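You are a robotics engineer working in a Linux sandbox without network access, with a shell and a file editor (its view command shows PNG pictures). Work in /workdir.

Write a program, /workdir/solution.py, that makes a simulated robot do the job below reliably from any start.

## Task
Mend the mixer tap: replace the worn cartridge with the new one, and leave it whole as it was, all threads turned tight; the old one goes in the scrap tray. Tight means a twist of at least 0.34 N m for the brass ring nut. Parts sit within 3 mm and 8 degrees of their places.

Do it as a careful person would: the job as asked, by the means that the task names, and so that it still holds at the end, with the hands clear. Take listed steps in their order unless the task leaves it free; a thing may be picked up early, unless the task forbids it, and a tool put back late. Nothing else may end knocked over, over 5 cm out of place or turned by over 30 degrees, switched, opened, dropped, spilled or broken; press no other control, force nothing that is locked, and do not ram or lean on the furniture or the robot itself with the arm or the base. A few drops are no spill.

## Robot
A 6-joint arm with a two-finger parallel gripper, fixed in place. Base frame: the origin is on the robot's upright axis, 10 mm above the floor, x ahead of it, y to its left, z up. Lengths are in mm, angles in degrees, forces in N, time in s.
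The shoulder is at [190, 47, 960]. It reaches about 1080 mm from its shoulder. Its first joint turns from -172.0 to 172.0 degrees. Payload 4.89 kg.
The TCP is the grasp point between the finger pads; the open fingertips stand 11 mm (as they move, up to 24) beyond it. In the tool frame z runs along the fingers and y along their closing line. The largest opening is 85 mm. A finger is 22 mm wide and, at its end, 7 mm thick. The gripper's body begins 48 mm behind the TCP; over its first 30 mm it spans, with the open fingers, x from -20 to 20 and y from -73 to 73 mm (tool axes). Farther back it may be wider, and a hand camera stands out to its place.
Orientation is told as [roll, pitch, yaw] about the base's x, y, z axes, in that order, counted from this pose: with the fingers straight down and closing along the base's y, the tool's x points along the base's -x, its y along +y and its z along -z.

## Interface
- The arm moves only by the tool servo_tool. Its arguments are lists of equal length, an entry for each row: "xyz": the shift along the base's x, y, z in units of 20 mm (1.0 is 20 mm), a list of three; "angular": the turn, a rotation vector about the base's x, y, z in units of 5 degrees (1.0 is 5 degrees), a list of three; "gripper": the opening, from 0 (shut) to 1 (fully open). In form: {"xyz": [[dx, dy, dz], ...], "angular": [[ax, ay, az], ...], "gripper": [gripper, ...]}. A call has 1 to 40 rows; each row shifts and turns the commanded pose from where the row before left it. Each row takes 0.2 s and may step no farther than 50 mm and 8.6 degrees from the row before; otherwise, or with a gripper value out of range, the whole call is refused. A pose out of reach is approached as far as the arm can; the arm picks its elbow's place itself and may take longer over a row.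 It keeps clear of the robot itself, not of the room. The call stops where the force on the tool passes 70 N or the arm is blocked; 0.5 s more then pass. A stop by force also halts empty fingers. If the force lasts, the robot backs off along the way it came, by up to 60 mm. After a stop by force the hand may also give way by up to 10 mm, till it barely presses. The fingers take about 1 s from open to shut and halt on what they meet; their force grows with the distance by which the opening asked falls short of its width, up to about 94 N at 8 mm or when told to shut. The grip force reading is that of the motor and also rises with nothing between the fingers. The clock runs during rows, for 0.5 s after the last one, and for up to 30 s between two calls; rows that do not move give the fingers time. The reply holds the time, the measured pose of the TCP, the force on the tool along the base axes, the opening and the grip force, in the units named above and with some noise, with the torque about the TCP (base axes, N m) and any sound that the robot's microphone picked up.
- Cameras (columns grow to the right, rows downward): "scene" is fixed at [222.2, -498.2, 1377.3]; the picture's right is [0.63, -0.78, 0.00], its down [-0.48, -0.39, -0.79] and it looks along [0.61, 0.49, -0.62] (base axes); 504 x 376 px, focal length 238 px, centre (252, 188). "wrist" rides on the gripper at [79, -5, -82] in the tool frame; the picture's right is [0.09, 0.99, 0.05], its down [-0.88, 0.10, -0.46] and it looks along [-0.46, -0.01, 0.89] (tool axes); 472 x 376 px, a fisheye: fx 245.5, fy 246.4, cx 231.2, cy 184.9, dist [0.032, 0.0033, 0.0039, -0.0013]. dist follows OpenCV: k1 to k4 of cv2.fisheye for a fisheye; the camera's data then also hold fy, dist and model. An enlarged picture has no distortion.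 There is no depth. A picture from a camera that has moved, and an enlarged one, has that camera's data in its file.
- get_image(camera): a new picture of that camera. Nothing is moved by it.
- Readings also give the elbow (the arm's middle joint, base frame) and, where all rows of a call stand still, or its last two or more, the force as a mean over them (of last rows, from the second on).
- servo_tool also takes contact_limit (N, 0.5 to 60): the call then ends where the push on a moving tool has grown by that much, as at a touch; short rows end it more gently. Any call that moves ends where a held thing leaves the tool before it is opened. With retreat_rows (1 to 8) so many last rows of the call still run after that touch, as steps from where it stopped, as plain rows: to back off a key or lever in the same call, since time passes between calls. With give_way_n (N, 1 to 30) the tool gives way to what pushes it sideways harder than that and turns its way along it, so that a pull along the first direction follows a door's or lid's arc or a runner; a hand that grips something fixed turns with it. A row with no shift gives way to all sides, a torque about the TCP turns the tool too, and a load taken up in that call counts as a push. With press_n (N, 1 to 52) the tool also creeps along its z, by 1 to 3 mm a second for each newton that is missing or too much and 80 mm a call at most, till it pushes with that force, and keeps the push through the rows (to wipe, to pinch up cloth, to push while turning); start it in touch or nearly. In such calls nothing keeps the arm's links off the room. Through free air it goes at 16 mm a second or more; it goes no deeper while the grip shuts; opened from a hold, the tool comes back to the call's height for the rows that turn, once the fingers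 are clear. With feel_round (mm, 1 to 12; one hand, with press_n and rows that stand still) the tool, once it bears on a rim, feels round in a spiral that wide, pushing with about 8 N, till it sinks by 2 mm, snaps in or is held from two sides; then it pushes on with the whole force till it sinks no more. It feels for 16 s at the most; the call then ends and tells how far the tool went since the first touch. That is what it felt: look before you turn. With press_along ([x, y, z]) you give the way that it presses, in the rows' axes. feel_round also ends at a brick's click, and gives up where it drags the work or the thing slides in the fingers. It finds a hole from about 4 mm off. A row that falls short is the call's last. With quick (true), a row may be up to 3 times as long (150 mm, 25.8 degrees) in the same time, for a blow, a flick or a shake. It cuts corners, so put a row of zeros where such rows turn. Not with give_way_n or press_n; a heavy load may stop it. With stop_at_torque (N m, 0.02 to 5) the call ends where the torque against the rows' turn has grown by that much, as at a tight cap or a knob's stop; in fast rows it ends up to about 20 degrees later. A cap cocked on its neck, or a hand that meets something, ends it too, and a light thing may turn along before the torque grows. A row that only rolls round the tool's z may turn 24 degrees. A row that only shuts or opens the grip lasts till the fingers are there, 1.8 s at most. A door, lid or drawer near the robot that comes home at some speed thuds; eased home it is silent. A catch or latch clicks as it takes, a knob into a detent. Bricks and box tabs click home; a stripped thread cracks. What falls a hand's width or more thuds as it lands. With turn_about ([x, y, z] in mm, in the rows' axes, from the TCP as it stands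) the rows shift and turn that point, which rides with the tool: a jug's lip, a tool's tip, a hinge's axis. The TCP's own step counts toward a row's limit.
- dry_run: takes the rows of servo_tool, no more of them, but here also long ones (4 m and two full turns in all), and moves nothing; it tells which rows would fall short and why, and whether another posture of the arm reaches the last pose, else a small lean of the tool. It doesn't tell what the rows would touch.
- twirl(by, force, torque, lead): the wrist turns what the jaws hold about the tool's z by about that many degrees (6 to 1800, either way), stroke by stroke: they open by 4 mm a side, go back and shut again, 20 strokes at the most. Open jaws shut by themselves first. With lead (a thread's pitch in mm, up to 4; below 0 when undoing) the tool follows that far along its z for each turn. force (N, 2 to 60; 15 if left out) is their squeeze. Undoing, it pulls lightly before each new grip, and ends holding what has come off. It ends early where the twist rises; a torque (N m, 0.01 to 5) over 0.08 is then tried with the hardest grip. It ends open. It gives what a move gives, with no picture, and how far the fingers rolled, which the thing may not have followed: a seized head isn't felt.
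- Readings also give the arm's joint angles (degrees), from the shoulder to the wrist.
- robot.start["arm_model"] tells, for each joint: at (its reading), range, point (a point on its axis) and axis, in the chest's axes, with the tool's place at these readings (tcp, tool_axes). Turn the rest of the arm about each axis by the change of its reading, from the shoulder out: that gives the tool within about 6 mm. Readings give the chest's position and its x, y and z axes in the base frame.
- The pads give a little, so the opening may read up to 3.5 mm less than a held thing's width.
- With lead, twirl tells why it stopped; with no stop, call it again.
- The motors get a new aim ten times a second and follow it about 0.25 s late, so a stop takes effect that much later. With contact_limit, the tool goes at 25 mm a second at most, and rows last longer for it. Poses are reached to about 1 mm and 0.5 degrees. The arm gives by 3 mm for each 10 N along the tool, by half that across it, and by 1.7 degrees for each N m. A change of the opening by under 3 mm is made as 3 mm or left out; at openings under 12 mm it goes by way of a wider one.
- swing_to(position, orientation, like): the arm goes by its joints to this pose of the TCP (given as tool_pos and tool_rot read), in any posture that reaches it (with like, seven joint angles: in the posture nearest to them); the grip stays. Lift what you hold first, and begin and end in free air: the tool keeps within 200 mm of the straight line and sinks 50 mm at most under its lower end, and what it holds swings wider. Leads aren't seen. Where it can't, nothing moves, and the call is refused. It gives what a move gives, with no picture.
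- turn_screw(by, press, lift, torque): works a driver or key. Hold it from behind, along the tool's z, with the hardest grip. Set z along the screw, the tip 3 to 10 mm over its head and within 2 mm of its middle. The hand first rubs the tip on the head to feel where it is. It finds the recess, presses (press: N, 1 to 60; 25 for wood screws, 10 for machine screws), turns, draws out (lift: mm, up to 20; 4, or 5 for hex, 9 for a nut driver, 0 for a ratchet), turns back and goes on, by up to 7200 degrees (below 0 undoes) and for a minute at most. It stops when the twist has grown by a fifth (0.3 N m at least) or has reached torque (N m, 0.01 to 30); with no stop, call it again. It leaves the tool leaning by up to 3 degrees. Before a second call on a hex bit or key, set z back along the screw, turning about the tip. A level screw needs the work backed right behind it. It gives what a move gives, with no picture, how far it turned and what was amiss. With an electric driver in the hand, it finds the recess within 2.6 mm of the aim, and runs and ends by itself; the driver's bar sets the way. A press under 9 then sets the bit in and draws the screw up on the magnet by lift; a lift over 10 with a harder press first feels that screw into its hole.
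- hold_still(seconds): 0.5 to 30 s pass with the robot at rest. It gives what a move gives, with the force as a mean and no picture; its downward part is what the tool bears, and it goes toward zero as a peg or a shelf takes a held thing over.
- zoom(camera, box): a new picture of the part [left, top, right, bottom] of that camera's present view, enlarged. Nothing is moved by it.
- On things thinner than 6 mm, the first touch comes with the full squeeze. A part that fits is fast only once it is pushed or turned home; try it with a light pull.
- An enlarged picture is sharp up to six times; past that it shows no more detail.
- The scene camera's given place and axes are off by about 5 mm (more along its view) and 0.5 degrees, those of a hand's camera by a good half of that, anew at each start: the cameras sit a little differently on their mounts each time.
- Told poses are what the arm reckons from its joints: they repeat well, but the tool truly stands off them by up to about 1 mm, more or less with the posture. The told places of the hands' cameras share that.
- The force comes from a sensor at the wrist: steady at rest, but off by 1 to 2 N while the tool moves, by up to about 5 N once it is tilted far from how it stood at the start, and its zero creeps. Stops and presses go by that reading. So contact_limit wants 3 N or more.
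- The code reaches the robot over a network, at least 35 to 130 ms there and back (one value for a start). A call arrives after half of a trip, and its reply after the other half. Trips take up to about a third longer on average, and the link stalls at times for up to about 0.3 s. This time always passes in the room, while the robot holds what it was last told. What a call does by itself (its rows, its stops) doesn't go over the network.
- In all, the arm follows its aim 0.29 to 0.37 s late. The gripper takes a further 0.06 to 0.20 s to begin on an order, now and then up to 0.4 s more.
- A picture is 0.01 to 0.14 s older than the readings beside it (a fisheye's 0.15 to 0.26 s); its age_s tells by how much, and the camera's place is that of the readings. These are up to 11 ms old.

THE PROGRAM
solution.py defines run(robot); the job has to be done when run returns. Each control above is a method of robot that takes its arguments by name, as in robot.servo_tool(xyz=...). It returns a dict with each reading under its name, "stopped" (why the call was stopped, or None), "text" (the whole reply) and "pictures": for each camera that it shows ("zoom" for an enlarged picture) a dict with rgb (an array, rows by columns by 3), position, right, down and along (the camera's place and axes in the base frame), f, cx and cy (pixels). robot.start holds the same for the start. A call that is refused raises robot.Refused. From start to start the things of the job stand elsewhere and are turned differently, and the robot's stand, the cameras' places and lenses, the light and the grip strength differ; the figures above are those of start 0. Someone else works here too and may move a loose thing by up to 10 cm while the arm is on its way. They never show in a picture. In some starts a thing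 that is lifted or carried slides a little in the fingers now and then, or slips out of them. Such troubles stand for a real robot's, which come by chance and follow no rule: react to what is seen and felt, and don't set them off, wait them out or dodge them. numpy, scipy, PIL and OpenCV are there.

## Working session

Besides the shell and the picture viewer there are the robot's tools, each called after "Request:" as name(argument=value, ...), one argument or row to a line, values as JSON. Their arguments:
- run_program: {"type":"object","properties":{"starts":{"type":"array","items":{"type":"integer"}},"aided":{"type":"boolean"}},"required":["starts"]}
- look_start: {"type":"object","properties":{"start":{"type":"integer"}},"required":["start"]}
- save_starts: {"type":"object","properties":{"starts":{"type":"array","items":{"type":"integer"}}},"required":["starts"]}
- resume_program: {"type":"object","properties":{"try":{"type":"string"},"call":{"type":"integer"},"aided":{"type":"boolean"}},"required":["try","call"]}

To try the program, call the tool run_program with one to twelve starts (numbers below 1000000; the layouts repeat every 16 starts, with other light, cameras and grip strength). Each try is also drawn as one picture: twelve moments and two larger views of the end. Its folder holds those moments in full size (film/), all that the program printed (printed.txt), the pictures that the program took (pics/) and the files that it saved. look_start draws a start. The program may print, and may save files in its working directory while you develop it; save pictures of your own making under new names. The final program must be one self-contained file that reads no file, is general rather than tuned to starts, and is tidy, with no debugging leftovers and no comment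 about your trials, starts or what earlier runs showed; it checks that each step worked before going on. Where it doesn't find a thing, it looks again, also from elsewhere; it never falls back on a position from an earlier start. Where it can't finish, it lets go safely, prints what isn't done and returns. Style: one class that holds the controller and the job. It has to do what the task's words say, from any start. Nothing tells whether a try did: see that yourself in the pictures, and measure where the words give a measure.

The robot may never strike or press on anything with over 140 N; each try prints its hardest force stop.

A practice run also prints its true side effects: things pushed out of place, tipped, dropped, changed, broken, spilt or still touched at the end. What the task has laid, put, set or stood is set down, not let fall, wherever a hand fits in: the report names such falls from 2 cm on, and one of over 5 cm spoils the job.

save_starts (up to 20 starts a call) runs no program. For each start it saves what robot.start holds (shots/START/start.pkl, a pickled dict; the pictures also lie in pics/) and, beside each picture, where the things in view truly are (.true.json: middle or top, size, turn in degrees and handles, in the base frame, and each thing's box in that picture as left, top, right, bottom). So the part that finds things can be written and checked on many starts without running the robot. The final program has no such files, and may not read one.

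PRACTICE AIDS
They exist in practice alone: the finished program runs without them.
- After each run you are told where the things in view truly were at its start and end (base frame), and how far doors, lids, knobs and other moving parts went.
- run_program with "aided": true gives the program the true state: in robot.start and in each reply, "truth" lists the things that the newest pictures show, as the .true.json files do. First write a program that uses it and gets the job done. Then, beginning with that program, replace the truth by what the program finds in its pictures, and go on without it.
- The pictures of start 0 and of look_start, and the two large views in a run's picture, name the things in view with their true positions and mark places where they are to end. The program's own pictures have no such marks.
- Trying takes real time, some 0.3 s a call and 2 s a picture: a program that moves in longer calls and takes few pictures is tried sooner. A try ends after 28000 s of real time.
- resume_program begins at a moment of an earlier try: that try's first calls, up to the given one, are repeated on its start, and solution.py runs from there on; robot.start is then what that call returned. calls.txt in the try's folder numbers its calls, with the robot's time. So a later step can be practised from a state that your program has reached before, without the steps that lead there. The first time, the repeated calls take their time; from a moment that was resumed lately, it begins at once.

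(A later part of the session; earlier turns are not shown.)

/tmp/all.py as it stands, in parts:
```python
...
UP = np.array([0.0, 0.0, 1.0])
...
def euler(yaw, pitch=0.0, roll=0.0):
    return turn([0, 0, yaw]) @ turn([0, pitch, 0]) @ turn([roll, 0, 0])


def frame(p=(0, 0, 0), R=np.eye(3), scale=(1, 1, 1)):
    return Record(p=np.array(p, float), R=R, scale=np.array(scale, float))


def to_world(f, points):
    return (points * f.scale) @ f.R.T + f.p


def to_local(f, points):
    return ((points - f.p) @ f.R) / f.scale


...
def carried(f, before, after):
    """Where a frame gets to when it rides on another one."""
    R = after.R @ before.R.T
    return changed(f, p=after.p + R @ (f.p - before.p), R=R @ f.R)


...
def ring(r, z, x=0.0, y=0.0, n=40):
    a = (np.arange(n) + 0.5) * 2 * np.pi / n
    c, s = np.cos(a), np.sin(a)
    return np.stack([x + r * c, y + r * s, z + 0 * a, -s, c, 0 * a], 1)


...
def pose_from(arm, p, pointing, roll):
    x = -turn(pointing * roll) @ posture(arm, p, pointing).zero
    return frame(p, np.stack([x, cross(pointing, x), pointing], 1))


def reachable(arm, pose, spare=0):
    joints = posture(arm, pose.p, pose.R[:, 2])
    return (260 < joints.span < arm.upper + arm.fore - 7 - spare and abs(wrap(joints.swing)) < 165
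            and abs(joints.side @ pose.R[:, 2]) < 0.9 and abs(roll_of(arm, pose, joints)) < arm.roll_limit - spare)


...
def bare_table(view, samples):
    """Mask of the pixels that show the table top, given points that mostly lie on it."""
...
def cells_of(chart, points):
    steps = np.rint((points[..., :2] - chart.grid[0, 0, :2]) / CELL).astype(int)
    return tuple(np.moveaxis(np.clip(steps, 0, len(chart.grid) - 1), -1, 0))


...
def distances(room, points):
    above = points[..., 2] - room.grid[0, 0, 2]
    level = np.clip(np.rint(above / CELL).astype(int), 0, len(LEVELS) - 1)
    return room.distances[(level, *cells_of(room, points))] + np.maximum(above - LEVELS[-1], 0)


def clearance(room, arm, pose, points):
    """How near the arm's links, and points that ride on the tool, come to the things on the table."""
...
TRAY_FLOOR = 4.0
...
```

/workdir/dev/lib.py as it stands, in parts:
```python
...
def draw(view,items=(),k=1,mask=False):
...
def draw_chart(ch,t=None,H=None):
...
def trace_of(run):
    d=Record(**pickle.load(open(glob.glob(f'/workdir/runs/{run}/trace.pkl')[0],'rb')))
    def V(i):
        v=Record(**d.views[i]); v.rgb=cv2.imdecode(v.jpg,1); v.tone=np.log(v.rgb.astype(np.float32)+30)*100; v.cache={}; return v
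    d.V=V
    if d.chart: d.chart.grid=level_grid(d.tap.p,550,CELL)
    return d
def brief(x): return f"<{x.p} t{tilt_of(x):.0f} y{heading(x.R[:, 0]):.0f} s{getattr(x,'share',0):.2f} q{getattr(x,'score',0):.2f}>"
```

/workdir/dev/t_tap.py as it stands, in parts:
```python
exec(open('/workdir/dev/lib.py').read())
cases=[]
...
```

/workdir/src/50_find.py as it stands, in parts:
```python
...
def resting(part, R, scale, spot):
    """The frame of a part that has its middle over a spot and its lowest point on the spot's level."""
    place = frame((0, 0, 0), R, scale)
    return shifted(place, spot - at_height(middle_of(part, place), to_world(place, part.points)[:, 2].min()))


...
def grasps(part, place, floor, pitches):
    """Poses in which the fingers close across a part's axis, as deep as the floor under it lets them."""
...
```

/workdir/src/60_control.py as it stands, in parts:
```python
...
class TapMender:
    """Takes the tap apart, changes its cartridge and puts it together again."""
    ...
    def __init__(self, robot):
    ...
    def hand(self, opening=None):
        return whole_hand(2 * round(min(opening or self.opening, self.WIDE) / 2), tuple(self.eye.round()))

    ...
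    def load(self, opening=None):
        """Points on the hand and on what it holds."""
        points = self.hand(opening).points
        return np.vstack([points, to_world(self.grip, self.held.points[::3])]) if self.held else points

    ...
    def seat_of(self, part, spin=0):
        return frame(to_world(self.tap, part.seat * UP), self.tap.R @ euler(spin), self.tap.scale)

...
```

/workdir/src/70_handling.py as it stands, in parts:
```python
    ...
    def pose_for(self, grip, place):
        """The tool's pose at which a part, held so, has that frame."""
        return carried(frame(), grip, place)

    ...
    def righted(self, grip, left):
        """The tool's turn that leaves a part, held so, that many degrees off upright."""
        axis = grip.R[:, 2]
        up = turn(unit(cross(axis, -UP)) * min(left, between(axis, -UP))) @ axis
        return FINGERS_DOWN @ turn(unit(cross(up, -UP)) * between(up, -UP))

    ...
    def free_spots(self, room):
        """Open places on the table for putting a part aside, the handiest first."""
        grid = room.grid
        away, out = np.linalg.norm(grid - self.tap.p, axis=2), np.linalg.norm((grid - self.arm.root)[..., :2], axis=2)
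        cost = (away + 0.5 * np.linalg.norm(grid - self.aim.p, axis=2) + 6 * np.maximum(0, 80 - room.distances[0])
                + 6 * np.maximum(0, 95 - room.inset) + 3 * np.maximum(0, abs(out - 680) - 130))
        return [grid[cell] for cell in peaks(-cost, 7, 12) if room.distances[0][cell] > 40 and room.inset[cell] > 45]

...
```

```bash
cd /workdir && cat src/40_table.py src/45_room.py src/50_find.py; cat dev/trace.py dev/lib.py dev/edit.py dev/build.sh
```

```text
# ----------------------------------------------- the table and its clutter

def chroma(tone):
    return np.stack([tone[..., 0] - tone[..., 1], tone[..., 2] - tone[..., 1]], -1)


def disc(radius):
    return cv2.getStructuringElement(cv2.MORPH_ELLIPSE, (2 * int(radius) + 1,) * 2)


def smooth_pixels(view):
    room, fine = usable(view) > 0, smoothed(view, 1.0) - smoothed(view, 3.0)
    rough = cv2.GaussianBlur(np.sqrt(sum((g * g).sum(2) for g in np.gradient(fine, axis=(0, 1)))), (0, 0), 0.8)
    return room & (rough < 2.2 * np.percentile(rough[room], 25) + 0.25)


def tinted_like(view, spots):
    """Which pixels have the tint of most of the spots, allowing for shade and for sheen."""
    tint, light = chroma(smoothed(view, 1.4)), smoothed(view, 1.0).mean(2)
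    shade = np.clip(light - np.median(light[spots]), -70, 25) / 20
    v, u = (np.indices(light.shape) - np.mean(spots, 1)[:, None, None]) / 200
    terms = np.dstack([np.ones(light.shape), shade, u, v, u * u / 2, u * v / 2, v * v / 2])
    trend = np.zeros((7, 2))
    trend[0] = np.median(tint[spots], 0)
    for _ in range(4):
        weighted = terms[spots].T / (1 + ((tint[spots] - terms[spots] @ trend) ** 2).sum(1) / 4) ** 2
        trend = np.linalg.solve(weighted @ terms[spots] + np.diag([1e-6] + [1.0] * 6), weighted @ tint[spots])
    return (usable(view) > 0) & (np.linalg.norm(tint - terms @ trend, axis=2) < 4.5 - 1.5 * np.minimum(shade, 0))


def bare_table(view, samples):
    """Mask of the pixels that show the table top, given points that mostly lie on it."""
    smooth = smooth_pixels(view)
    pixels = project(view, samples)
    pixels = pixels[sample(smooth.astype(np.uint8), pixels, nearest=True) > 0]
    seeds = spots = tuple(np.rint(pixels).astype(int).T[::-1])
    mask = np.zeros_like(smooth)
    for _ in range(3):
        if len(spots[0]) < 12:
            break
        alike = tinted_like(view, spots)
        labels, count = ndimage.label(ndimage.binary_opening(smooth & alike, iterations=2))
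        good = (np.bincount(labels[seeds], minlength=count + 1) > 0.05 * len(pixels))[labels] & (labels > 0)
        spots = tuple(np.argwhere(good)[::37].T)
        mask = ndimage.binary_dilation(good, iterations=3, mask=alike)
    return mask.astype(np.uint8)


CELL = 5.0
LEVELS = np.arange(0, 420, CELL)


def cells_of(chart, points):
    steps = np.rint((points[..., :2] - chart.grid[0, 0, :2]) / CELL).astype(int)
    return tuple(np.moveaxis(np.clip(steps, 0, len(chart.grid) - 1), -1, 0))


def filled_hull(mask):
    hull = np.zeros(mask.shape, np.uint8)
    if mask.any():
        cv2.fillConvexPoly(hull, cv2.convexHull(np.argwhere(mask)[:, ::-1].astype(np.int32)), 1)
    return hull > 0


def likeness(views, points):
    """How alike a patch of points looks in the views: the mean correlation of their pairs."""
    patches = [laid_flat(view, smoothed(view, 1.4)[..., 1], points) for view in views]
    pairs = [(a[p & q], b[p & q]) for (a, p), (b, q) in itertools.combinations(patches, 2) if (p & q).mean() > 0.25]
    return np.mean([unit(a - a.mean()) @ unit(b - b.mean()) for a, b in pairs]) if pairs else 0.0


def lean_board(views, grid, heights, tap):
    """Lowers the largest blot of the map, the leaflet, to the slope that its print shows."""
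    labels, count = ndimage.label(ndimage.binary_opening(heights > 0, disc(7)))
    behind = np.bincount(labels[np.linalg.norm(grid - to_world(tap, np.array([250, 0, 0])), axis=2) < 200], minlength=2)
    if not count or behind[1:].max() < 500:
        return
    board = labels == 1 + behind[1:].argmax()
    points = grid[board]
    normals = [tap.R @ towards(angle) for angle in range(-40, 41)]
    back = max(normals, key=lambda n: (points @ n < (points @ n).min() + 14).sum())
    foot = points[points @ back < (points @ back).min() + 14].mean(0)
    across = lattice((4 * cross(UP, back), 35), (4 * UP, 16)) + 80 * UP
    fits = [(likeness(views, foot + across + np.outer(offset + across[:, 2] * lean, back)), offset, lean)
            for offset in range(-24, 25, 6) for lean in np.arange(0.1, 1.01, 0.075)]
    match, offset, lean = max(fits)
    if match > 0.55:
        near = ndimage.binary_dilation(board, disc(2))
        heights[near] = np.minimum(heights[near], 25 + np.maximum((grid[near] - foot) @ back - offset, 0) / (0.9 * lean))


def chart_table(views, tap):
    """Maps the table round the tap: where its top is, and how high the things on it may stand.

    A point is free where some view shows the bare table behind it.
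    """
    grid = level_grid(tap.p, 550, CELL)
    samples = to_world(tap, np.vstack([ring(r, 0, n=60)[:, :3] for r in (105, 125, 150, 200, 260)]))
    masks = [bare_table(view, samples) for view in views]
    bare, seen = np.sum([laid_flat(view, mask, grid) for view, mask in zip(views, masks)], 0)
    top = filled_hull(ndimage.binary_opening(bare >= np.maximum(2, 0.6 * seen), iterations=3))
    cells = np.nonzero(top & (bare == 0))
    columns = grid[cells][:, None] + LEVELS[:, None] * UP
    free = np.any([sample(cv2.erode(mask, disc(1)), project(view, columns), nearest=True) > 0
                   for view, mask in zip(views, masks)], 0)
    heights = np.zeros(top.shape)
    heights[cells] = np.where(free.any(1), LEVELS[free.argmax(1)], LEVELS[-1])
    lean_board([view for view in views if view.eye[2] > tap.p[2] + 350], grid, heights, tap)
    return Record(grid=grid, top=top, heights=heights, inset=ndimage.distance_transform_edt(top) * CELL)


# -------------------------------------------------------- room for the arm

LINK_RADIUS = 52.0


@lru_cache(maxsize=None)
def whole_hand(opening, eye):
    """The hand with its flange and its camera, in tool axes."""
    camera = convex(np.array(eye) + box_corners((-24, 36), (-28, 28), (-45, 10)))
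    bracket = convex(box_corners((30, eye[0] + 15), (-25, 25), (-160, -125)))
    shape = make_shape(hand_shape(opening).solids + [camera, bracket, turned([(42, -215), (42, -140)])], [])
    return changed(shape, points=np.vstack([surface(shape, 10)] + [pad.corners for pad in shape.solids[:2]]))


def paint(chart, heights, points):
    np.maximum.at(heights, cells_of(chart, points), points[:, 2] - chart.grid[0, 0, 2])


def free_space(chart, heights):
    """The chart with each point's distance from the things on the table."""
    flat = np.array([cv2.distanceTransform((heights <= z + 1).astype(np.uint8), cv2.DIST_L2, 5) for z in LEVELS])
    flat = np.minimum(flat, 20) ** 2
    squared = flat.copy()
    for k in range(1, 20):
        np.minimum(squared[k:], flat[:-k] + k * k, out=squared[k:])
    return changed(chart, heights=heights, distances=np.sqrt(squared) * CELL)


def distances(room, points):
    above = points[..., 2] - room.grid[0, 0, 2]
    level = np.clip(np.rint(above / CELL).astype(int), 0, len(LEVELS) - 1)
    return room.distances[(level, *cells_of(room, points))] + np.maximum(above - LEVELS[-1], 0)


def clearance(room, arm, pose, points):
    """How near the arm's links, and points that ride on the tool, come to the things on the table."""
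    joints = posture(arm, pose.p, pose.R[:, 2])
    chain = np.array([joints.head, joints.neck, joints.wrist, (joints.wrist + joints.elbow) / 2, joints.elbow])
    links = np.vstack([chain[:-1] + t * np.diff(chain, axis=0) for t in (0, 0.25, 0.5, 0.75)])
    points, table = to_world(pose, points), room.grid[0, 0, 2]
    if points[:, 2].min() < table - 1 or links[:, 2].min() < table + LINK_RADIUS + 10:
        return -10.0
    return min(distances(room, points).min(), distances(room, links).min() - LINK_RADIUS)


def in_sight(room, eye, point):
    """Whether nothing on the table stands between an eye and the surroundings of a point."""
    return distances(room, np.linspace(point + 12 * unit(eye - point), eye, 30)).min() > 6


def taut(lifts):
    """The lowest arch over a row of heights."""
    arch = np.array(lifts, float)
    for i, j in itertools.combinations(range(len(lifts)), 2):
        arch[i:j + 1] = np.maximum(arch[i:j + 1], np.linspace(lifts[i], lifts[j], j - i + 1))
    return arch


def route(room, arm, start, goal, points):
    """Poses that lead over whatever stands between two others."""
    def lifted(pose, by):
        return within_reach(arm, shifted(pose, by * UP))

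    margin = min(20, *(clearance(room, arm, lifted(end, 15), points) - 1 for end in (start, goal)))
    poses = [start] + steps_to(arm, start, goal, 14)
    lifts = [next((by for by in range(0, 480, 8) if clearance(room, arm, lifted(pose, by), points) >= max(margin, 3)), 480)
             for pose in poses]
    return [lifted(pose, by) for pose, by in zip(poses, taut(lifts))] + [goal]


# ----------------------------------------------------------------- the tray

TRAY_RIM = 31.0
TRAY_FLOOR = 4.0


def redness(view):
    tone = smoothed(view, 0.8)
    red = tone[..., 0] - tone[..., 1:].max(2)
    return red - np.median(red[usable(view) > 0])


def trays_in(views, grid):
    """Frames of the tray-sized red boxes, scaled to their half sizes, the likeliest first."""
    shown = [laid_flat(view, redness(view), grid) for view in views]
    red = sum((values > 30) & seen for values, seen in shown) > 0.6 * sum(seen for _, seen in shown)
    labels, count = ndimage.label(ndimage.binary_fill_holes(red))
    step, found = length(grid[1, 0] - grid[0, 0]), []
    for label in np.flatnonzero(np.bincount(labels.ravel()) * step ** 2 > 2500)[1:]:
        points = grid[labels == label]
        middle, size, yaw = cv2.minAreaRect(points[:, :2].astype(np.float32))
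        size = np.array(size) + step / 2
        doubt = length(np.log(np.sort(size) / (112, 134))) + abs(1 - len(points) * step ** 2 / size.prod())
        found.append(changed(frame(at_height(middle, grid[0, 0, 2]), euler(yaw), (*size / 2, 1)), doubt=doubt))
    return sorted(found, key=lambda tray: tray.doubt)


def beyond_tray(tray, points):
    """How far points lie outside the tray's outline; below zero inside it."""
    return ((np.abs(to_local(tray, points)) - 1) * tray.scale)[..., :2].max(-1)


def beyond_plate(tap, points):
    middle, half = np.mean(PLATE, 1), np.ptp(PLATE, axis=1) / 2
    return (np.abs(to_local(tap, points)[..., :2] - middle) - half).max(-1) * tap.scale[0]


# ------------------------------------------------ finding and grasping parts

def make_part(name, shape, seat, spins, waist, belly=None):
    """A loose part. It is gripped by its waist when upright and else by its belly, each a radius with
    its lower and upper end; it fits the tap at any of the spins."""
    height = shape.solids[0].outer[-1, 1]
    return Record(name=name, shape=shape, seat=seat, spins=spins, waist=waist, belly=belly or waist, height=height,
                  middle=UP * height / 2, points=surface(shape, 3), place=None, fast=False)


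def make_cartridge(name):
    return make_part(name, CARTRIDGE, SEAT["cartridge"], (0, 180), (11.9, 35.3, 50.5), (16.8, 0, 34.5))


def middle_of(part, place=None):
    return to_world(place or part.place, part.middle)


def tilt_of(place):
    return between(place.R[:, 2], UP)


def stances(part):
    """The turns in which a part can rest on a level top."""
    yaws = range(0, 360, 15)
    if part.shape is LEVER:
        return [euler(yaw, *lean) for lean in ((0, 0), (2.4, 180), (-8.4, 90), (-8.4, -90)) for yaw in range(0, 360, 9)]
    return [euler(0), euler(0, 180)] + [euler(yaw, 90) for yaw in yaws]


def resting(part, R, scale, spot):
    """The frame of a part that has its middle over a spot and its lowest point on the spot's level."""
    place = frame((0, 0, 0), R, scale)
    return shifted(place, spot - at_height(middle_of(part, place), to_world(place, part.points)[:, 2].min()))


AT_REST = (5, 5, 1.0, 1.0, 1.0, 6, 6)
ON_TAP = (2, 2, 5, 1.5, 1.5, 6, 6)
ANYHOW = (6, 6, 6, 8, 8, 8, 6)
IN_FINGERS = (4, 1.0, 4, 0.7, 5, 0.7, 4)


def fit_part(views, part, place, spread, reaches, others, axes=np.eye(3)):
    """A part's frame, fitted by shifts and turns about the axes and by a spin about its own."""
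    middle = middle_of(part, place)

    def nudged(x):
        R = turn(axes @ x[3:6])
        return changed(place, p=middle + R @ (place.p - middle) + axes @ x[:3], R=R @ place.R @ euler(x[6]))

    x, share, count = fit(lambda y: [(view, part.shape, nudged(y), others) for view in views], spread, reaches)
    return changed(nudged(x), share=share, score=share * count ** 0.25)


def squared_up(part, place):
    """The frame, made upright if it is so to within what a picture can tell."""
    if tilt_of(place) > 2.5:
        return place
    middle = frame(middle_of(part, place))
    return carried(place, middle, changed(middle, R=turn(unit(cross(place.R[:, 2], UP)) * tilt_of(place))))


def locate(views, part, places, shifts, spread, others, axes=np.eye(3), tries=4):
    """The best fit of a part, begun from the likeliest of some frames and shifts."""
    likely = search(views, part.shape, places, shifts, 1.6, others)[:tries]
    return max((fit_part(views, part, place, spread, (3.5, 2, 1.2, 1), others, axes) for place in likely),
               key=lambda place: place.score)


def with_lugs(views, place, others, spins):
    """A cartridge's frame, spun about its axis to where its lugs show."""
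    spun = [changed(place, R=place.R @ euler(spin)) for spin in spins]
    return changed(place, R=search(views, LUGS, spun, np.zeros((1, 3)), 0.5, others)[0].R)


def colour_fits(view, part, place):
    """The new cartridge is blue, and no other part is."""
    tone = sample(view.tone, project(view, to_world(place, part.points)))
    blue = np.mean(tone[:, 2] - tone[:, 0] > 25) > 0.3
    return blue == (part.name == "new cartridge")


def strangers(view, room):
    """Where a view shows something on the table that the map lacks: the middle and radius of each."""
    open_cells = (room.inset > 8) & (room.distances[0] > 6)
    bare, seen = laid_flat(view, bare_table(view, room.grid[open_cells & (room.distances[0] > 25)][::11]), room.grid)
    strange = open_cells & seen & (bare == 0)
    points = room.grid[strange]
    rays = points[:, None] + unit(view.eye - points)[:, None] * np.arange(5, 330, 6.0)[:, None]
    strange[strange] = distances(room, rays).min(1) > 3
    labels, count = ndimage.label(ndimage.binary_opening(strange, disc(1)))
    blots = sorted((room.grid[labels == label + 1] for label in range(count)), key=len, reverse=True)
    return [(blot.mean(0), length(np.ptp(blot, axis=0)) / 2) for blot in blots if len(blot) * CELL ** 2 > 450]


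def grasps(part, place, floor, pitches):
    """Poses in which the fingers close across a part's axis, as deep as the floor under it lets them."""
    upright = tilt_of(place) < 35
    radius, low, high = part.waist if upright else part.belly
    centre = to_world(place, UP * (low + high) / 2)
    if upright and low:
        floor = to_world(place, UP * low)[2] - 1
    first = 0 if upright else heading(cross(place.R[:, 2], UP) @ place.R) - 90
    for spin, pitch in itertools.product(first + np.arange(0, 360, 15), pitches):
        if part.shape is not LEVER or abs(wrap(spin, 180)) < 32:
            yield deepest(frame(centre, place.R @ euler(spin, pitch) @ FINGERS_DOWN), 2 * radius * place.scale[0], floor)


def deepest(pose, width, floor):
    """A grasp of that width, drawn back until the fingertips keep off the floor."""
    tips = to_world(pose, box_corners((-11, 11), (-width / 2 - 7, width / 2 + 7), (fingertip(width),)))
    back = max(0, floor + 2.5 - tips[:, 2].min()) / max(0.2, -pose.R[2, 2])
    return changed(drawn_back(pose, back), width=width, back=back, lean=between(pose.R[:, 2], -UP))


def blue_spot(views, chart):
    """Where on the table something as blue as the new cartridge stands, if anywhere."""
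    grid = level_grid(chart.grid.mean((0, 1)), 500, 3)
    votes = 0
    for z in (14, 28, 42):
        shown = [laid_flat(view, view.tone[..., 2] - view.tone[..., 0], grid + z * UP) for view in views]
        votes = votes + sum((blue > 25) & seen for blue, seen in shown) / (0.3 + sum(seen for _, seen in shown)) / 3
    votes = ndimage.gaussian_filter(votes, 3)
    return grid[peaks(votes, 9, 1)[0]] if votes.max() > 0.3 else None


# ---- dev tracing (appended by dev/build.sh dev/trace.py)
import pickle, time, traceback, zlib
np.set_printoptions(suppress=True, linewidth=220, precision=1)
NAMES = {'lever': 'tap lever', 'dome': 'chrome dome', 'ring nut': 'brass ring nut'}
def brief(x):
    if isinstance(x, Record):
        if hasattr(x, 'name'): return x.name
        if hasattr(x, 'p'): return f"<{x.p} t{tilt_of(x):.0f} y{heading(x.R[:, 0]):.0f}" + (f" s{x.share:.2f}>" if hasattr(x, 'share') else '>')
        return f"v{getattr(x, 'n', '')}"
    if isinstance(x, (list, tuple)): return '[' + ' '.join(brief(a) for a in x) + ']'
    if callable(x): return 'f'
    return f'{x:.1f}' if isinstance(x, float) else str(x)
class Traced(TapMender):
    def __init__(s, robot):
        s.f = open('log.txt', 'w'); s.depth = 0; s.truth = {}; s.views = []; s.events = []; s.calls = 0; s.t0 = time.time(); s.fresh = set()
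        class Spy:
            start, Refused = robot.start, robot.Refused
            def __getattr__(_, name):
                def call(**kw):
                    s.calls += 1; rep = getattr(robot, name)(**kw)
                    if 'pictures' in rep and rep['pictures']:
                        s.fresh = {t['name'] for t in rep.get('truth') or []}
                        for t in rep.get('truth') or []: s.truth[t['name']] = t
                    return rep
                return call
        super().__init__(Spy())
    def log(s, *a): print(f"{s.calls:4d} {' '*s.depth}", *a, file=s.f, flush=True)
    def view_of(s, picture):
        v = super().view_of(picture); v.n = len(s.views)
        s.views.append(dict({k: x for k, x in vars(v).items() if k not in ('tone', 'cache', 'rgb')}, jpg=cv2.imencode('.jpg', v.rgb, [1, 96, cv2.IMWRITE_JPEG_SAMPLING_FACTOR, cv2.IMWRITE_JPEG_SAMPLING_FACTOR_444])[1], call=s.calls, truth={k: s.truth[k] for k in s.fresh}))
        return v
    def note(s, rep):
        aim = s.aim; stop = super().note(rep); F = s.force()
        extra = [l[:130] for l in rep['text'].split('\n') if 'heard' in l or 'out of reach' in l]
        if stop or extra or length(F) > 3.5: s.log('.', np.array(rep['tool_pos']), 'off', rep['tool_pos'] - aim.p, 'F', F, 'T', rep['torque'], 'g', rep['grip_width'], rep['grip_force'], (stop or '')[:70], *extra)
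        return stop
    def err(s, part):
        n = NAMES.get(part.name, part.name); t = s.truth.get(n)
        if not t or not part.place: return f"truth {t and t['centre']} {t and t['tilt']}"
        c = to_world(part.place, (part.points.min(0) + part.points.max(0))/2)
        return f"{'ERR' if n in s.fresh else 'old'} {c - t['centre']} tilt {tilt_of(part.place):.0f}/{t['tilt']} yaw {wrap(heading(part.place.R[:, 0]) - t['yaw'] - 90, 360/len(part.spins)):.0f}"
    def dump(s):
        pickle.dump(dict(views=s.views, events=s.events, tap=s.tap, tray=s.tray, chart=s.chart and changed(s.chart, grid=None), mount=s.mount, truth=s.truth, start={k: v for k, v in s.robot.start.items() if k != 'pictures'}), open('trace.pkl', 'wb'))
def spy(name, quiet=False):
    def method(s, *a, **kw):
        if not quiet: s.log(name, *[brief(x) for x in a], *[f'{k}={brief(v)}' for k, v in kw.items()])
        s.depth += 1; n0 = len(s.views); part = s.held if name == 'check_grip' else a[0] if name in ('recheck', 'inspect') else None; before = part and part.place
        if name == 'check_grip': before = carried(s.grip, frame(), s.pose())
        r = 'raised'
        try: r = getattr(TapMender, name)(s, *a, **kw)
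        except (Upset, Failure) as e: s.log('!!', name, str(e)[:90]); raise
        finally:
            s.depth -= 1
            if part:
                s.log('=', name, part.name, brief(r), brief(part.place), f'v{n0}', s.err(part))
                s.events.append(dict(kind=name, part=part.name, before=before, place=part.place, result=r, views=list(range(n0, len(s.views))), others={p.name: p.place for p in s.placed(part)}))
        if not part and r is not None: s.log('=', name, brief(r))
        if name == 'survey':
            s.log('tap', brief(s.tap), s.tap.scale*100, f'{s.tap.score:.2f}', 'mount', s.mount, s.err(s.dome), 'tray', brief(s.tray))
        return r
    setattr(Traced, name, method)
for n in 'survey find pick_up set_down offer unscrew screw_on press_on recover take_off scrap put_on stand_up find_slots guesses'.split(): spy(n)
for n in 'find_tap recheck inspect check_grip choose_grasp stroke proud touch_down search_round search_tap'.split(): spy(n, True)
def run(robot):
    job = Traced(robot)
    try: job.mend()
    except Exception: job.log(traceback.format_exc()); print(traceback.format_exc()[-900:])
    job.dump(); print('calls', job.calls, 'pics', len(job.views), 'real', int(time.time() - job.t0))
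import pickle, glob, sys, time
sys.path.insert(0,'/workdir/dev'); from mont import mont
open('/tmp/all.py','w').write(''.join(open(f).read() for f in sorted(glob.glob('/workdir/src/[0-9]*.py')))); exec(compile(open('/tmp/all.py').read(),'/tmp/all.py','exec'))
def survey(path):
    d=pickle.load(open(path,'rb')); V={}
    for e in d['log']:
        v=make_view(e['pic']) if e['tag']=='scene' else make_view(e['pic'],tool_pose(e['pos'],*e['rot'][::-1]),round(e['g']))
        V.setdefault(e['tag'],[]).append(v)
    t=d['truth']; z0=t['new cartridge']['foot_top_z'][0]; L=t['tap lever']; s=L['size'][1]/106
    return V,t,frame(at_height(t['chrome dome']['centre'],z0),euler(L['yaw']+90),(s,s,(L['foot_top_z'][1]-z0)/148)),d['start']
SURVEYS=sorted(glob.glob('/workdir/runs/01[67]_*/data.pkl'))
def draw(view,items=(),k=1,mask=False):
    im=cv2.resize(view.rgb[...,::-1],None,fx=k,fy=k,interpolation=cv2.INTER_CUBIC)
    if mask:
        m=cv2.resize(usable(view),None,fx=k,fy=k); im[m==0,0]=np.minimum(im[m==0,0].astype(int)+90,255)
    for it in items:
        e=outline(view,it[0],it[1],it[2] if len(it)>2 else ())
        if not len(e): continue
        p,n=trace(view,e,it[1]); t=n[:,::-1]*[1,-1]
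        for a,b in zip(p,t): cv2.line(im,tuple((((a-b*1.0)+.5)*k*16-8).astype(int)),tuple((((a+b*1.0)+.5)*k*16-8).astype(int)),(0,255,0),1,cv2.LINE_AA,4)
    return im
def calibrated(path):
    import os
    V,t,T,s=survey(path); c=path.replace('data.pkl','cal.pkl')
    if not os.path.exists(c): pickle.dump(calibrate(V['midz']+V['nearz'],T),open(c,'wb'))
    T,e=pickle.load(open(c,'rb'))
    return {k:[v if k=='scene' else remounted(changed(v,cache={}),e) for v in vs] for k,vs in V.items()},t,T,s
def draw_chart(ch,t=None,H=None):
    H=ch.heights if H is None else H
    im=cv2.applyColorMap(np.clip(H*0.75,0,255).astype(np.uint8),cv2.COLORMAP_TURBO); im[H==0]=200; im[~ch.top&(H==0)]=90
    im=cv2.resize(im,None,fx=2,fy=2,interpolation=cv2.INTER_NEAREST)
    for n,x in (t or {}).items():
        c=np.array(x.get('centre') or x['top']); q=c+box_corners((-x['size'][0]/2,x['size'][0]/2),(-x['size'][1]/2,x['size'][1]/2),(0,))@euler(x['yaw']).T
        q=((q[[0,1,3,2]]-ch.grid[0,0])[:,1::-1]/CELL*2+1).astype(np.int32); cv2.polylines(im,[q],True,(0,0,0))
        if len(x['size'])>2 and n not in('tap lever','chrome dome'):
            m=np.zeros(im.shape[:2],np.uint8); cv2.fillPoly(m,[q],1); m=m[::2,::2]>0
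            cv2.putText(im,f"{x['size'][2]:.0f}/{H[m].max() if m.any() else -1:.0f}",tuple(int(a) for a in q.max(0)),0,0.38,(0,0,0))
    return im
np.set_printoptions(suppress=True,linewidth=220,precision=1)
def trace_of(run):
    d=Record(**pickle.load(open(glob.glob(f'/workdir/runs/{run}/trace.pkl')[0],'rb')))
    def V(i):
        v=Record(**d.views[i]); v.rgb=cv2.imdecode(v.jpg,1); v.tone=np.log(v.rgb.astype(np.float32)+30)*100; v.cache={}; return v
    d.V=V
    if d.chart: d.chart.grid=level_grid(d.tap.p,550,CELL)
    return d
def brief(x): return f"<{x.p} t{tilt_of(x):.0f} y{heading(x.R[:, 0]):.0f} s{getattr(x,'share',0):.2f} q{getattr(x,'score',0):.2f}>"
import glob
def sub(old,new,count=1):
    hits=[f for f in sorted(glob.glob('/workdir/src/*.py'))+['/workdir/dev/trace.py'] if old in open(f).read()]
    assert len(hits)==1,(len(hits),old[:60]); s=open(hits[0]).read(); assert count==0 or s.count(old)==count,(s.count(old),old[:60])
    open(hits[0],'w').write(s.replace(old,new))
def redef(name,new):
    import re
    for f in sorted(glob.glob('/workdir/src/*.py')):
        s=open(f).read(); m=re.search(r'^( *)def '+name+r'\(',s,re.M)
        if m:
            ind=len(m.group(1)); e=re.search(r'\n\n+(?= {0,%d}\S)'%ind,s[m.start():]); end=m.start()+e.start() if e else len(s.rstrip('\n'))
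            if new: s=s[:m.start()]+new.strip('\n')+s[end:]
            else: s=s[:m.start()].rstrip('\n')+s[end:]
            open(f,'w').write(s); return
    raise KeyError(name)
#!/bin/bash
cd /workdir; cat src/[0-9]*.py "$@" > solution.py; python3 -m py_compile solution.py && wc -l solution.py
```

```bash
cd /workdir; for s in 2 10 11; do echo "== $s"; grep -v ' \. \[' runs/019_start$s/log.txt | cut -c1-190 | head -32; done
```

```text
== 2
   0  survey
   5   = find_tap <[ 728.8 -351.2  733.9] t0 y-1>
  26  tap <[ 727.9 -351.9  739.7] t0 y-1> [111.3 111.3 111.7] 0.71 mount [-0.  -1.7 -8.  -0.1  0.  -0. ] ERR [-0.1 -0.9  3.4] tilt 0/0 yaw -0 tray <[723.5 -42.4 753.7] t0 y7>
  26  take_off lever
  26   find lever
  32     = search_tap <[ 727.8 -351.3  868.3] t1 y-1 s0.68>
  32    = inspect lever True <[ 727.9 -351.4  868.3] t0 y-1 s0.68> v16 ERR [-0.5 -0.8  3. ] tilt 0/0 yaw -0
  32   pick_up lever
  32    = choose_grasp [<[ 723.8 -353.7  894.6] t160 y-151> 16 0]
  34    = recheck lever True <[ 727.5 -351.8  867.6] t0 y-2 s0.79> v18 ERR [-0.9 -0.7  2.3] tilt 0/0 yaw -1
  35    = touch_down 1.6
  40    = check_grip lever 2.1 <[ 727.8 -350.8  896.9] t1 y-2 s0.74> v19 ERR [ 0.1 -0.4  1.9] tilt 1/0 yaw -1
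  40   = pick_up 0
  40   set_down
  43    = check_grip lever 0.3 <[ 687.4 -506.1  756.1] t0 y-1 s0.78> v20 ERR [-0.1 -0.5  1.7] tilt 0/0 yaw -1
  48    = touch_down 8.5
  51  = take_off False
  51  take_off lever
  51   find lever
  56     = search_round <[ 687.8 -507.5  740.2] t0 y0 s0.77>
  56    = inspect lever True <[ 687.7 -507.5  740.2] t0 y0 s0.77> v21 ERR [-0.7 -0.7  2.9] tilt 0/0 yaw 0
  56  = take_off True
  56  take_off dome
  56   find dome
  61     = search_tap <[ 727.6 -351.6  820.9] t0 y-2 s0.91>
  61    = inspect dome True <[ 727.7 -351.6  820.9] t0 y-2 s0.91> v23 ERR [-0.3 -0.6  3.3] tilt 0/0 yaw -1
  61   pick_up dome
  61    = choose_grasp [<[ 727.6 -354.4  849.2] t160 y88> 16 0]
  63    = recheck dome True <[ 727.7 -352.1  820.8] t0 y-2 s0.87> v25 ERR [-0.3 -1.1  3.2] tilt 0/0 yaw -1
  64    = touch_down 1.4
  69    = check_grip dome 1.9 <[ 727.7 -353.1  897.1] t1 y-2 s0.78> v26 ERR [-0.3 -1.9  2.5] tilt 1/0 yaw -1
  69   = pick_up 0
== 10
   0  survey
   5   = find_tap <[ 795.1 -100.3  653.9] t0 y4>
  27  tap <[ 793.9 -101.3  658.2] t0 y3> [102.1 102.1  97.3] 0.73 mount [-0.1 -0.7 -1.9  0.1  0.   0.1] ERR [ 0.9 -0.3  0.7] tilt 0/0 yaw 0 tray <[630.5  19.  672.2] t0 y3>
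  27  take_off lever
  27   find lever
  32     = search_tap <[ 794.3 -101.4  770.2] t1 y3 s0.75>
  32    = inspect lever True <[ 794.1 -101.4  770.2] t0 y3 s0.75> v16 ERR [ 0.6 -0.2 -0.3] tilt 0/0 yaw 0
  32   pick_up lever
  32    = choose_grasp [<[ 794.1 -101.4  794.7] t180 y168> 16 0]
  34    = recheck lever True <[ 793.8 -101.5  770. ] t0 y3 s0.80> v18 ERR [ 0.3 -0.2 -0.5] tilt 0/0 yaw 0
  35    = touch_down 0.9
  40    = check_grip lever 1.3 <[ 794.5 -101.9  799.2] t0 y3 s0.80> v19 ERR [ 0.9 -0.4 -0.6] tilt 0/0 yaw -0
  40   = pick_up 0
  40   set_down
  40    !! set_down there is no room to set the lever down
  40   !! take_off there is no room to set the lever down
  40  recover
  42   = check_grip lever 0.2 <[ 794.6 -101.9  799.2] t1 y3 s0.82> v20 ERR [ 1.  -0.4 -0.7] tilt 1/0 yaw -0
  43   set_down left=20
  43    !! set_down there is no room to set the lever down
  45  take_off lever
  45   find lever
  50     = search_tap <[790.8 -97.2 751.6] t16 y4 s0.36>
  50    = inspect lever False None v21 truth [886.0, -326.0, 676.0] 90
  51    guesses lever
  53     = search_round <[ 873.5 -293.2  680.4] t90 y137 s0.55>
  54     = search_round <[874.7  92.6 681.2] t92 y41 s0.48>
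  55     = search_round <[809.8 -39.2 705.1] t105 y20 s0.33>
  55     = search_tap <[796.8 -96.5 754.8] t38 y4 s0.43>
  56     = search_round <[658.  -18.  677.5] t97 y-83 s0.59>
  56    = guesses [<[658.  -18.  677.5] t97 y-83 s0.59> <[ 873.5 -293.2  680.4] t90 y137 s0.55>]
  60     = search_round <[704.8 -12.2 696. ] t97 y-88 s0.40>
== 11
   0  survey
   5   = find_tap <[ 820.4 -232.3  776.1] t0 y-3>
  27  tap <[ 821.4 -234.8  782.4] t0 y-3> [108.2 108.2 108.6] 0.68 mount [-2.2 -2.1 -5.4 -0.  -0.1  0.3] ERR [ 0.4 -0.8  3.3] tilt 0/0 yaw -0 tray <[717.3  49.4 796.4] t0 y42>
  27  take_off lever
  27   find lever
  32     = search_tap <[ 821.3 -234.8  907.6] t1 y-3 s0.65>
  32    = inspect lever True <[ 821.5 -234.8  907.6] t0 y-3 s0.65> v16 ERR [ 0.  -1.2  2.8] tilt 0/0 yaw 0
  32   pick_up lever
  32    = choose_grasp [<[ 821.5 -234.8  931.7] t180 y147> 16 0]
  34    = recheck lever True <[ 822. -235.  907.] t0 y-2 s0.75> v18 ERR [ 0.5 -1.7  2.2] tilt 0/0 yaw 1
  35    = touch_down 0.9
  40    = check_grip lever 1.6 <[ 822.3 -234.8  937.4] t1 y-3 s0.69> v19 ERR [ 0.7 -1.1  2.3] tilt 1/0 yaw 0
  40   = pick_up 0
  40   set_down
  40    !! set_down there is no room to set the lever down
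  40   !! take_off there is no room to set the lever down
  40  recover
  42   = check_grip lever 0.1 <[ 822.3 -234.8  937.5] t1 y-3 s0.71> v20 ERR [ 0.7 -1.1  2.3] tilt 1/0 yaw 0
  43   set_down left=20
  43    !! set_down there is no room to set the lever down
  45  take_off lever
  45   find lever
  50     = search_tap <[ 818.6 -229.7  886. ] t14 y-5 s0.35>
  50    = inspect lever False None v21 truth [177.0, -34.0, 65.0] 90
  51    guesses lever
  53     = search_round <[1083.4 -494.9  806.7] t90 y143 s0.26>
  54     = search_round <[ 845.1 -194.5  802. ] t79 y-4 s0.50>
  55     = search_round <[ 832.1 -209.6  800.9] t0 y-17 s0.25>
  55     = search_tap <[ 806.3 -231.2  895.2] t11 y-0 s0.38>
  56     = search_round <[787.6  49.8 822.5] t114 y-76 s0.35>
  56    = guesses [<[ 845.1 -194.5  802. ] t79 y-4 s0.50>]
  60     = search_round <[ 860.9 -174.8  807.5] t27 y-11 s0.30>
```

```bash
cd /workdir && cat > /tmp/c.py <<'E'
exec(open('/workdir/dev/lib.py').read())
ims=[]
for s in (2,8,12,10,11,4):
    d=trace_of(f'019_start{s}'); im=draw_chart(d.chart,d.truth); cv2.putText(im,str(s),(5,20),0,0.7,(255,255,255),2); ims.append(im)
cv2.imwrite('/tmp/a.png',np.vstack([np.hstack(ims[:3]),np.hstack(ims[3:])]))
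E
python3 /tmp/c.py
```

```text
(no output)
```

View /tmp/a.png

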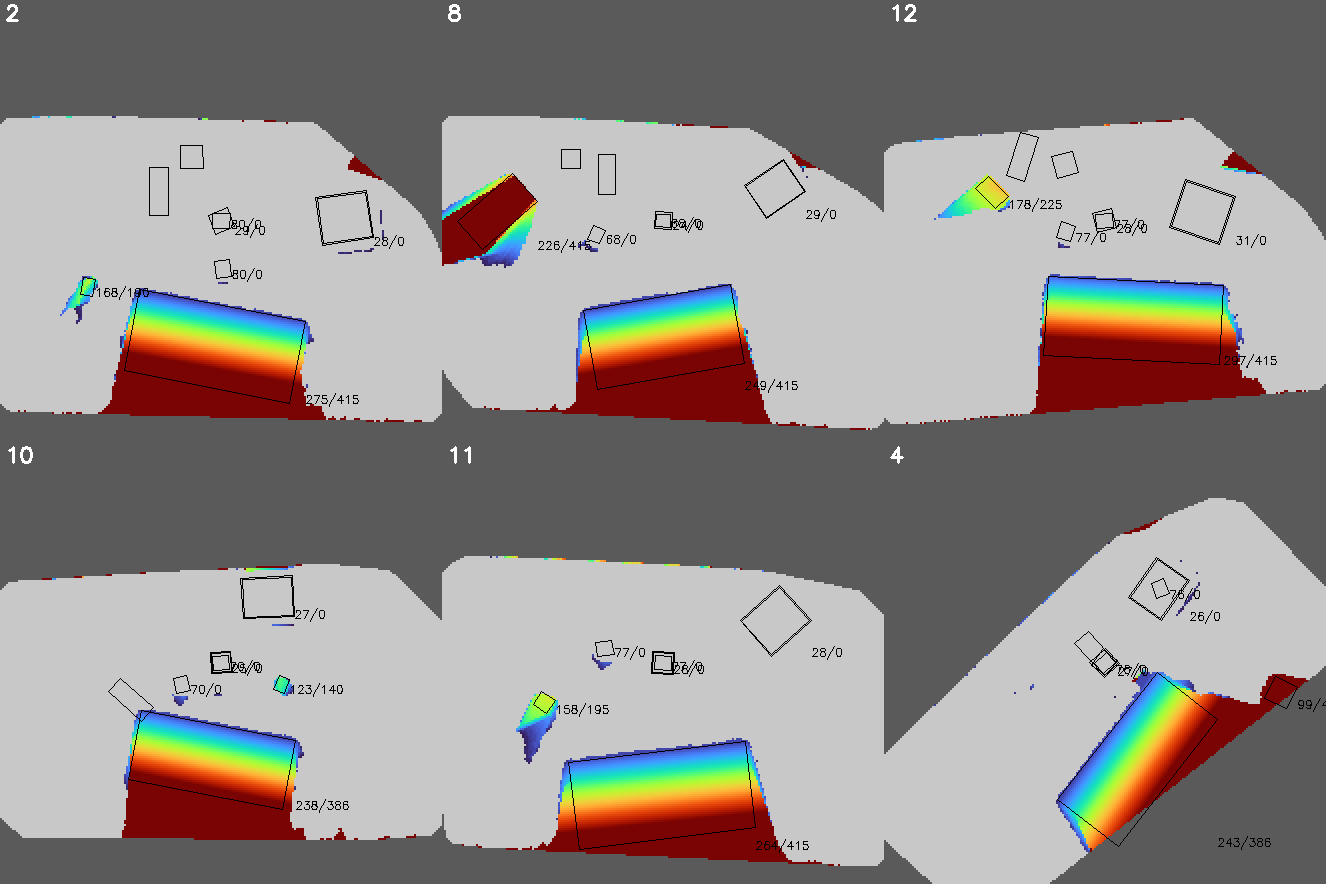

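```bash
cd /workdir && cat >> dev/lib.py <<'E'
def mender(run, event):
    """A TapMender in the state after an event of a trace (no robot)."""
    d=trace_of(run); e=d.events[event]; v=d.V(e['views'][-1]); m=TapMender.__new__(TapMender)
    st=dict(d.start); v0=d.V(0); st['pictures']={'wrist':dict(rgb=v0.rgb,position=v0.eye,right=v0.axes[0],down=v0.axes[1],along=v0.axes[2],f=v0.focal[0],fy=v0.focal[1],cx=v0.centre[0]+.5,cy=v0.centre[1]+.5,dist=v0.dist,model='fisheye')}
    m.__init__(Record(start=st)); m.eye=to_local(v0.hand,v0.eye); m.lens=v0
    m.tap,m.tray,m.chart,m.mount,m.aim,m.opening=d.tap,d.tray,d.chart,d.mount,v.hand,v.opening-3
    for p in m.parts:
        p.place=e['place'] if p.name==e['part'] else e['others'].get(p.name)
        if p.name==e['part'] and e['kind']=='check_grip': m.held=p; m.grip=carried(p.place,v.hand,frame())
    return m,d
E
cat > /tmp/c.py <<'E'
exec(open('/workdir/dev/lib.py').read())
m,d=mender('019_start10',2)
room=m.room(floor=TRAY_FLOOR); sp=m.free_spots(room); print(len(sp),sp[:3]); points=m.load(m.opening+16); part=m.held
print(m.grip.R, m.righted(m.grip,0))
for yaw in (0,90,180,270):
    place = resting(part, euler(yaw) @ m.righted(m.grip, 0) @ m.grip.R, m.tap.scale, sp[0]); pose=m.pose_for(m.grip,place)
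    print(brief(place),brief(pose),reachable(m.arm,pose,3),clearance(room,m.arm,pose,points),to_world(pose,points)[:,2].min()-m.tap.p[2])
m,d=mender('019_start2',-1)
place=m.seat_of(m.nut); g=next(grasps(m.nut,place,place.p[2],(0,))); room=m.room([m.nut],column=False)
pose=pose_from(m.arm,g.p,-UP,0); P=to_world(pose,m.hand(g.width+12).points); D=distances(room,P); print(D.min(),to_local(m.tap,P[D.argmin()]),clearance(room,m.arm,pose,m.hand(g.width+12).points))
print([round(clearance(room,m.arm,pose_from(m.arm,g.p,-UP,r),m.hand(g.width+12).points)) for r in range(-155,156,10)])
c=cells_of(room,m.tap.p); print(room.heights[c[0]-10:c[0]+10,c[1]-9:c[1]+10].astype(int))
E
python3 /tmp/c.py
```

```text
5 [array([ 758.9, -251.3,  658.2]), array([763.9,  28.7, 658.2]), array([768.9, 113.7, 658.2])]
[[-1.   0.2  0. ]
 [ 0.2  1.   0. ]
 [-0.   0.  -1. ]] [[-1.  0. -0.]
 [-0.  1.  0.]
 [ 0.  0. -1.]]
<[ 758.9 -251.3  658.2] t0 y14 s0.00 q0.00> <[ 759.3 -251.   684.4] t179 y-180 s0.00 q0.00> True -42.0 0.0
<[ 758.9 -251.3  658.2] t0 y104 s0.00 q0.00> <[ 758.5 -250.9  684.4] t179 y-90 s0.00 q0.00> True -47.0 0.0
<[ 758.9 -251.3  658.2] t0 y-166 s0.00 q0.00> <[ 758.4 -251.7  684.4] t179 y0 s0.00 q0.00> True -47.0 0.0
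<[ 758.9 -251.3  658.2] t0 y-76 s0.00 q0.00> <[ 759.3 -251.8  684.4] t179 y90 s0.00 q0.00> True -47.0 0.0
30.796791076660156 [-24.5 -16.5  81.7] -23.597636928881798
[-24, -24, -24, -24, -24, -24, -24, -24, -24, -24, -24, -24, -24, -24, -24, -24, -24, -24, -24, -24, -24, -24, -24, -24, -24, -24, -24, -24, -24, -24, -24, -24]
[[18 18 18 18 18 18 18 65 66 69 68 65 61 18 18 18 18 18 18]
 [18 18 18 18 18 18 18 63 66 68 68 64 60 18 18 18 18 18 18]
 [18 18 18 18 18 18 18 62 66 67 67 65 59 18 18 18 18 18 18]
 [18 18 18 18 18 18 18 63 65 66 66 64 59 18 18 18 18 18 18]
 [18 18 18 18 18 18 23 52 52 52 52 45 56 18 18 18 18 18 18]
 [18 18 18 18 18 23 52 52 18 18 18 52 52 23 18 18 18 18 18]
 [18 18 18 18 23 52 18 18 18 18 18 18 18 52 23 18 18 18 18]
 [18 18 18 23 52 18 18 18 18 18 18 18 18 18 52 23 18 18 18]
 [18 18 18 23 52 18 18 18 18 18 18 18 18 18 52 23 18 18 18]
 [18 18 18 52 52 18 18 18 18  0 18 18 18 18 18 52 18 18 18]
 [18 18 18 52 18 18 18 18 18 18 18 18 18 18 18 52 18 18 18]
 [18 18 18 52 18 18 18 18 18 18 18 18 18 18 52 52 18 18 18]
 [18 18 18 23 52 18 18 18 18 18 18 18 18 18 52 23 18 18 18]
 [18 18 18 23 52 18 18 18 18 18 18 18 18 18 52 23 18 18 18]
 [18 18 18 18 23 52 18 18 18 18 18 18 18 52 23 18 18 18 18]
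 [18 18 18  0 18 23 52 52 18 18 18 52 52 23 18 18 18 18 18]
 [18 18 18 18 18 18 23 23 52 52 52 23 23 18 18 18 18 18 18]
 [18 18 18 18 18 18 18 18 18 18 18 18 18 18 18 18 18 18 18]
 [18 18 18 18 18 18 18 18 18 18 18 18 18 18 18 18 18 18 18]
 [18 18 18 18 18 18 18 18 18 18 18 18 18 18 18 18 18 18 18]]
```

```bash
cd /workdir && cat > /tmp/c.py <<'E'
exec(open('/workdir/dev/lib.py').read())
ims=[]
for s in (2,12):
    d=trace_of(f'019_start{s}'); tap=d.tap
    samples = to_world(tap, np.vstack([ring(r, 0, n=60)[:, :3] for r in (105, 125, 150, 200, 260)]))
    row=[]
    for i in (2,4,6):
        v=d.V(i); im=draw(v); m=bare_table(v,samples); im[m>0,1]=im[m>0,1]*0.8; row.append(im)
    ims.append(np.hstack(row))
cv2.imwrite('/tmp/a.png',np.vstack(ims))
E
python3 /tmp/c.py
```

```text
(no output)
```

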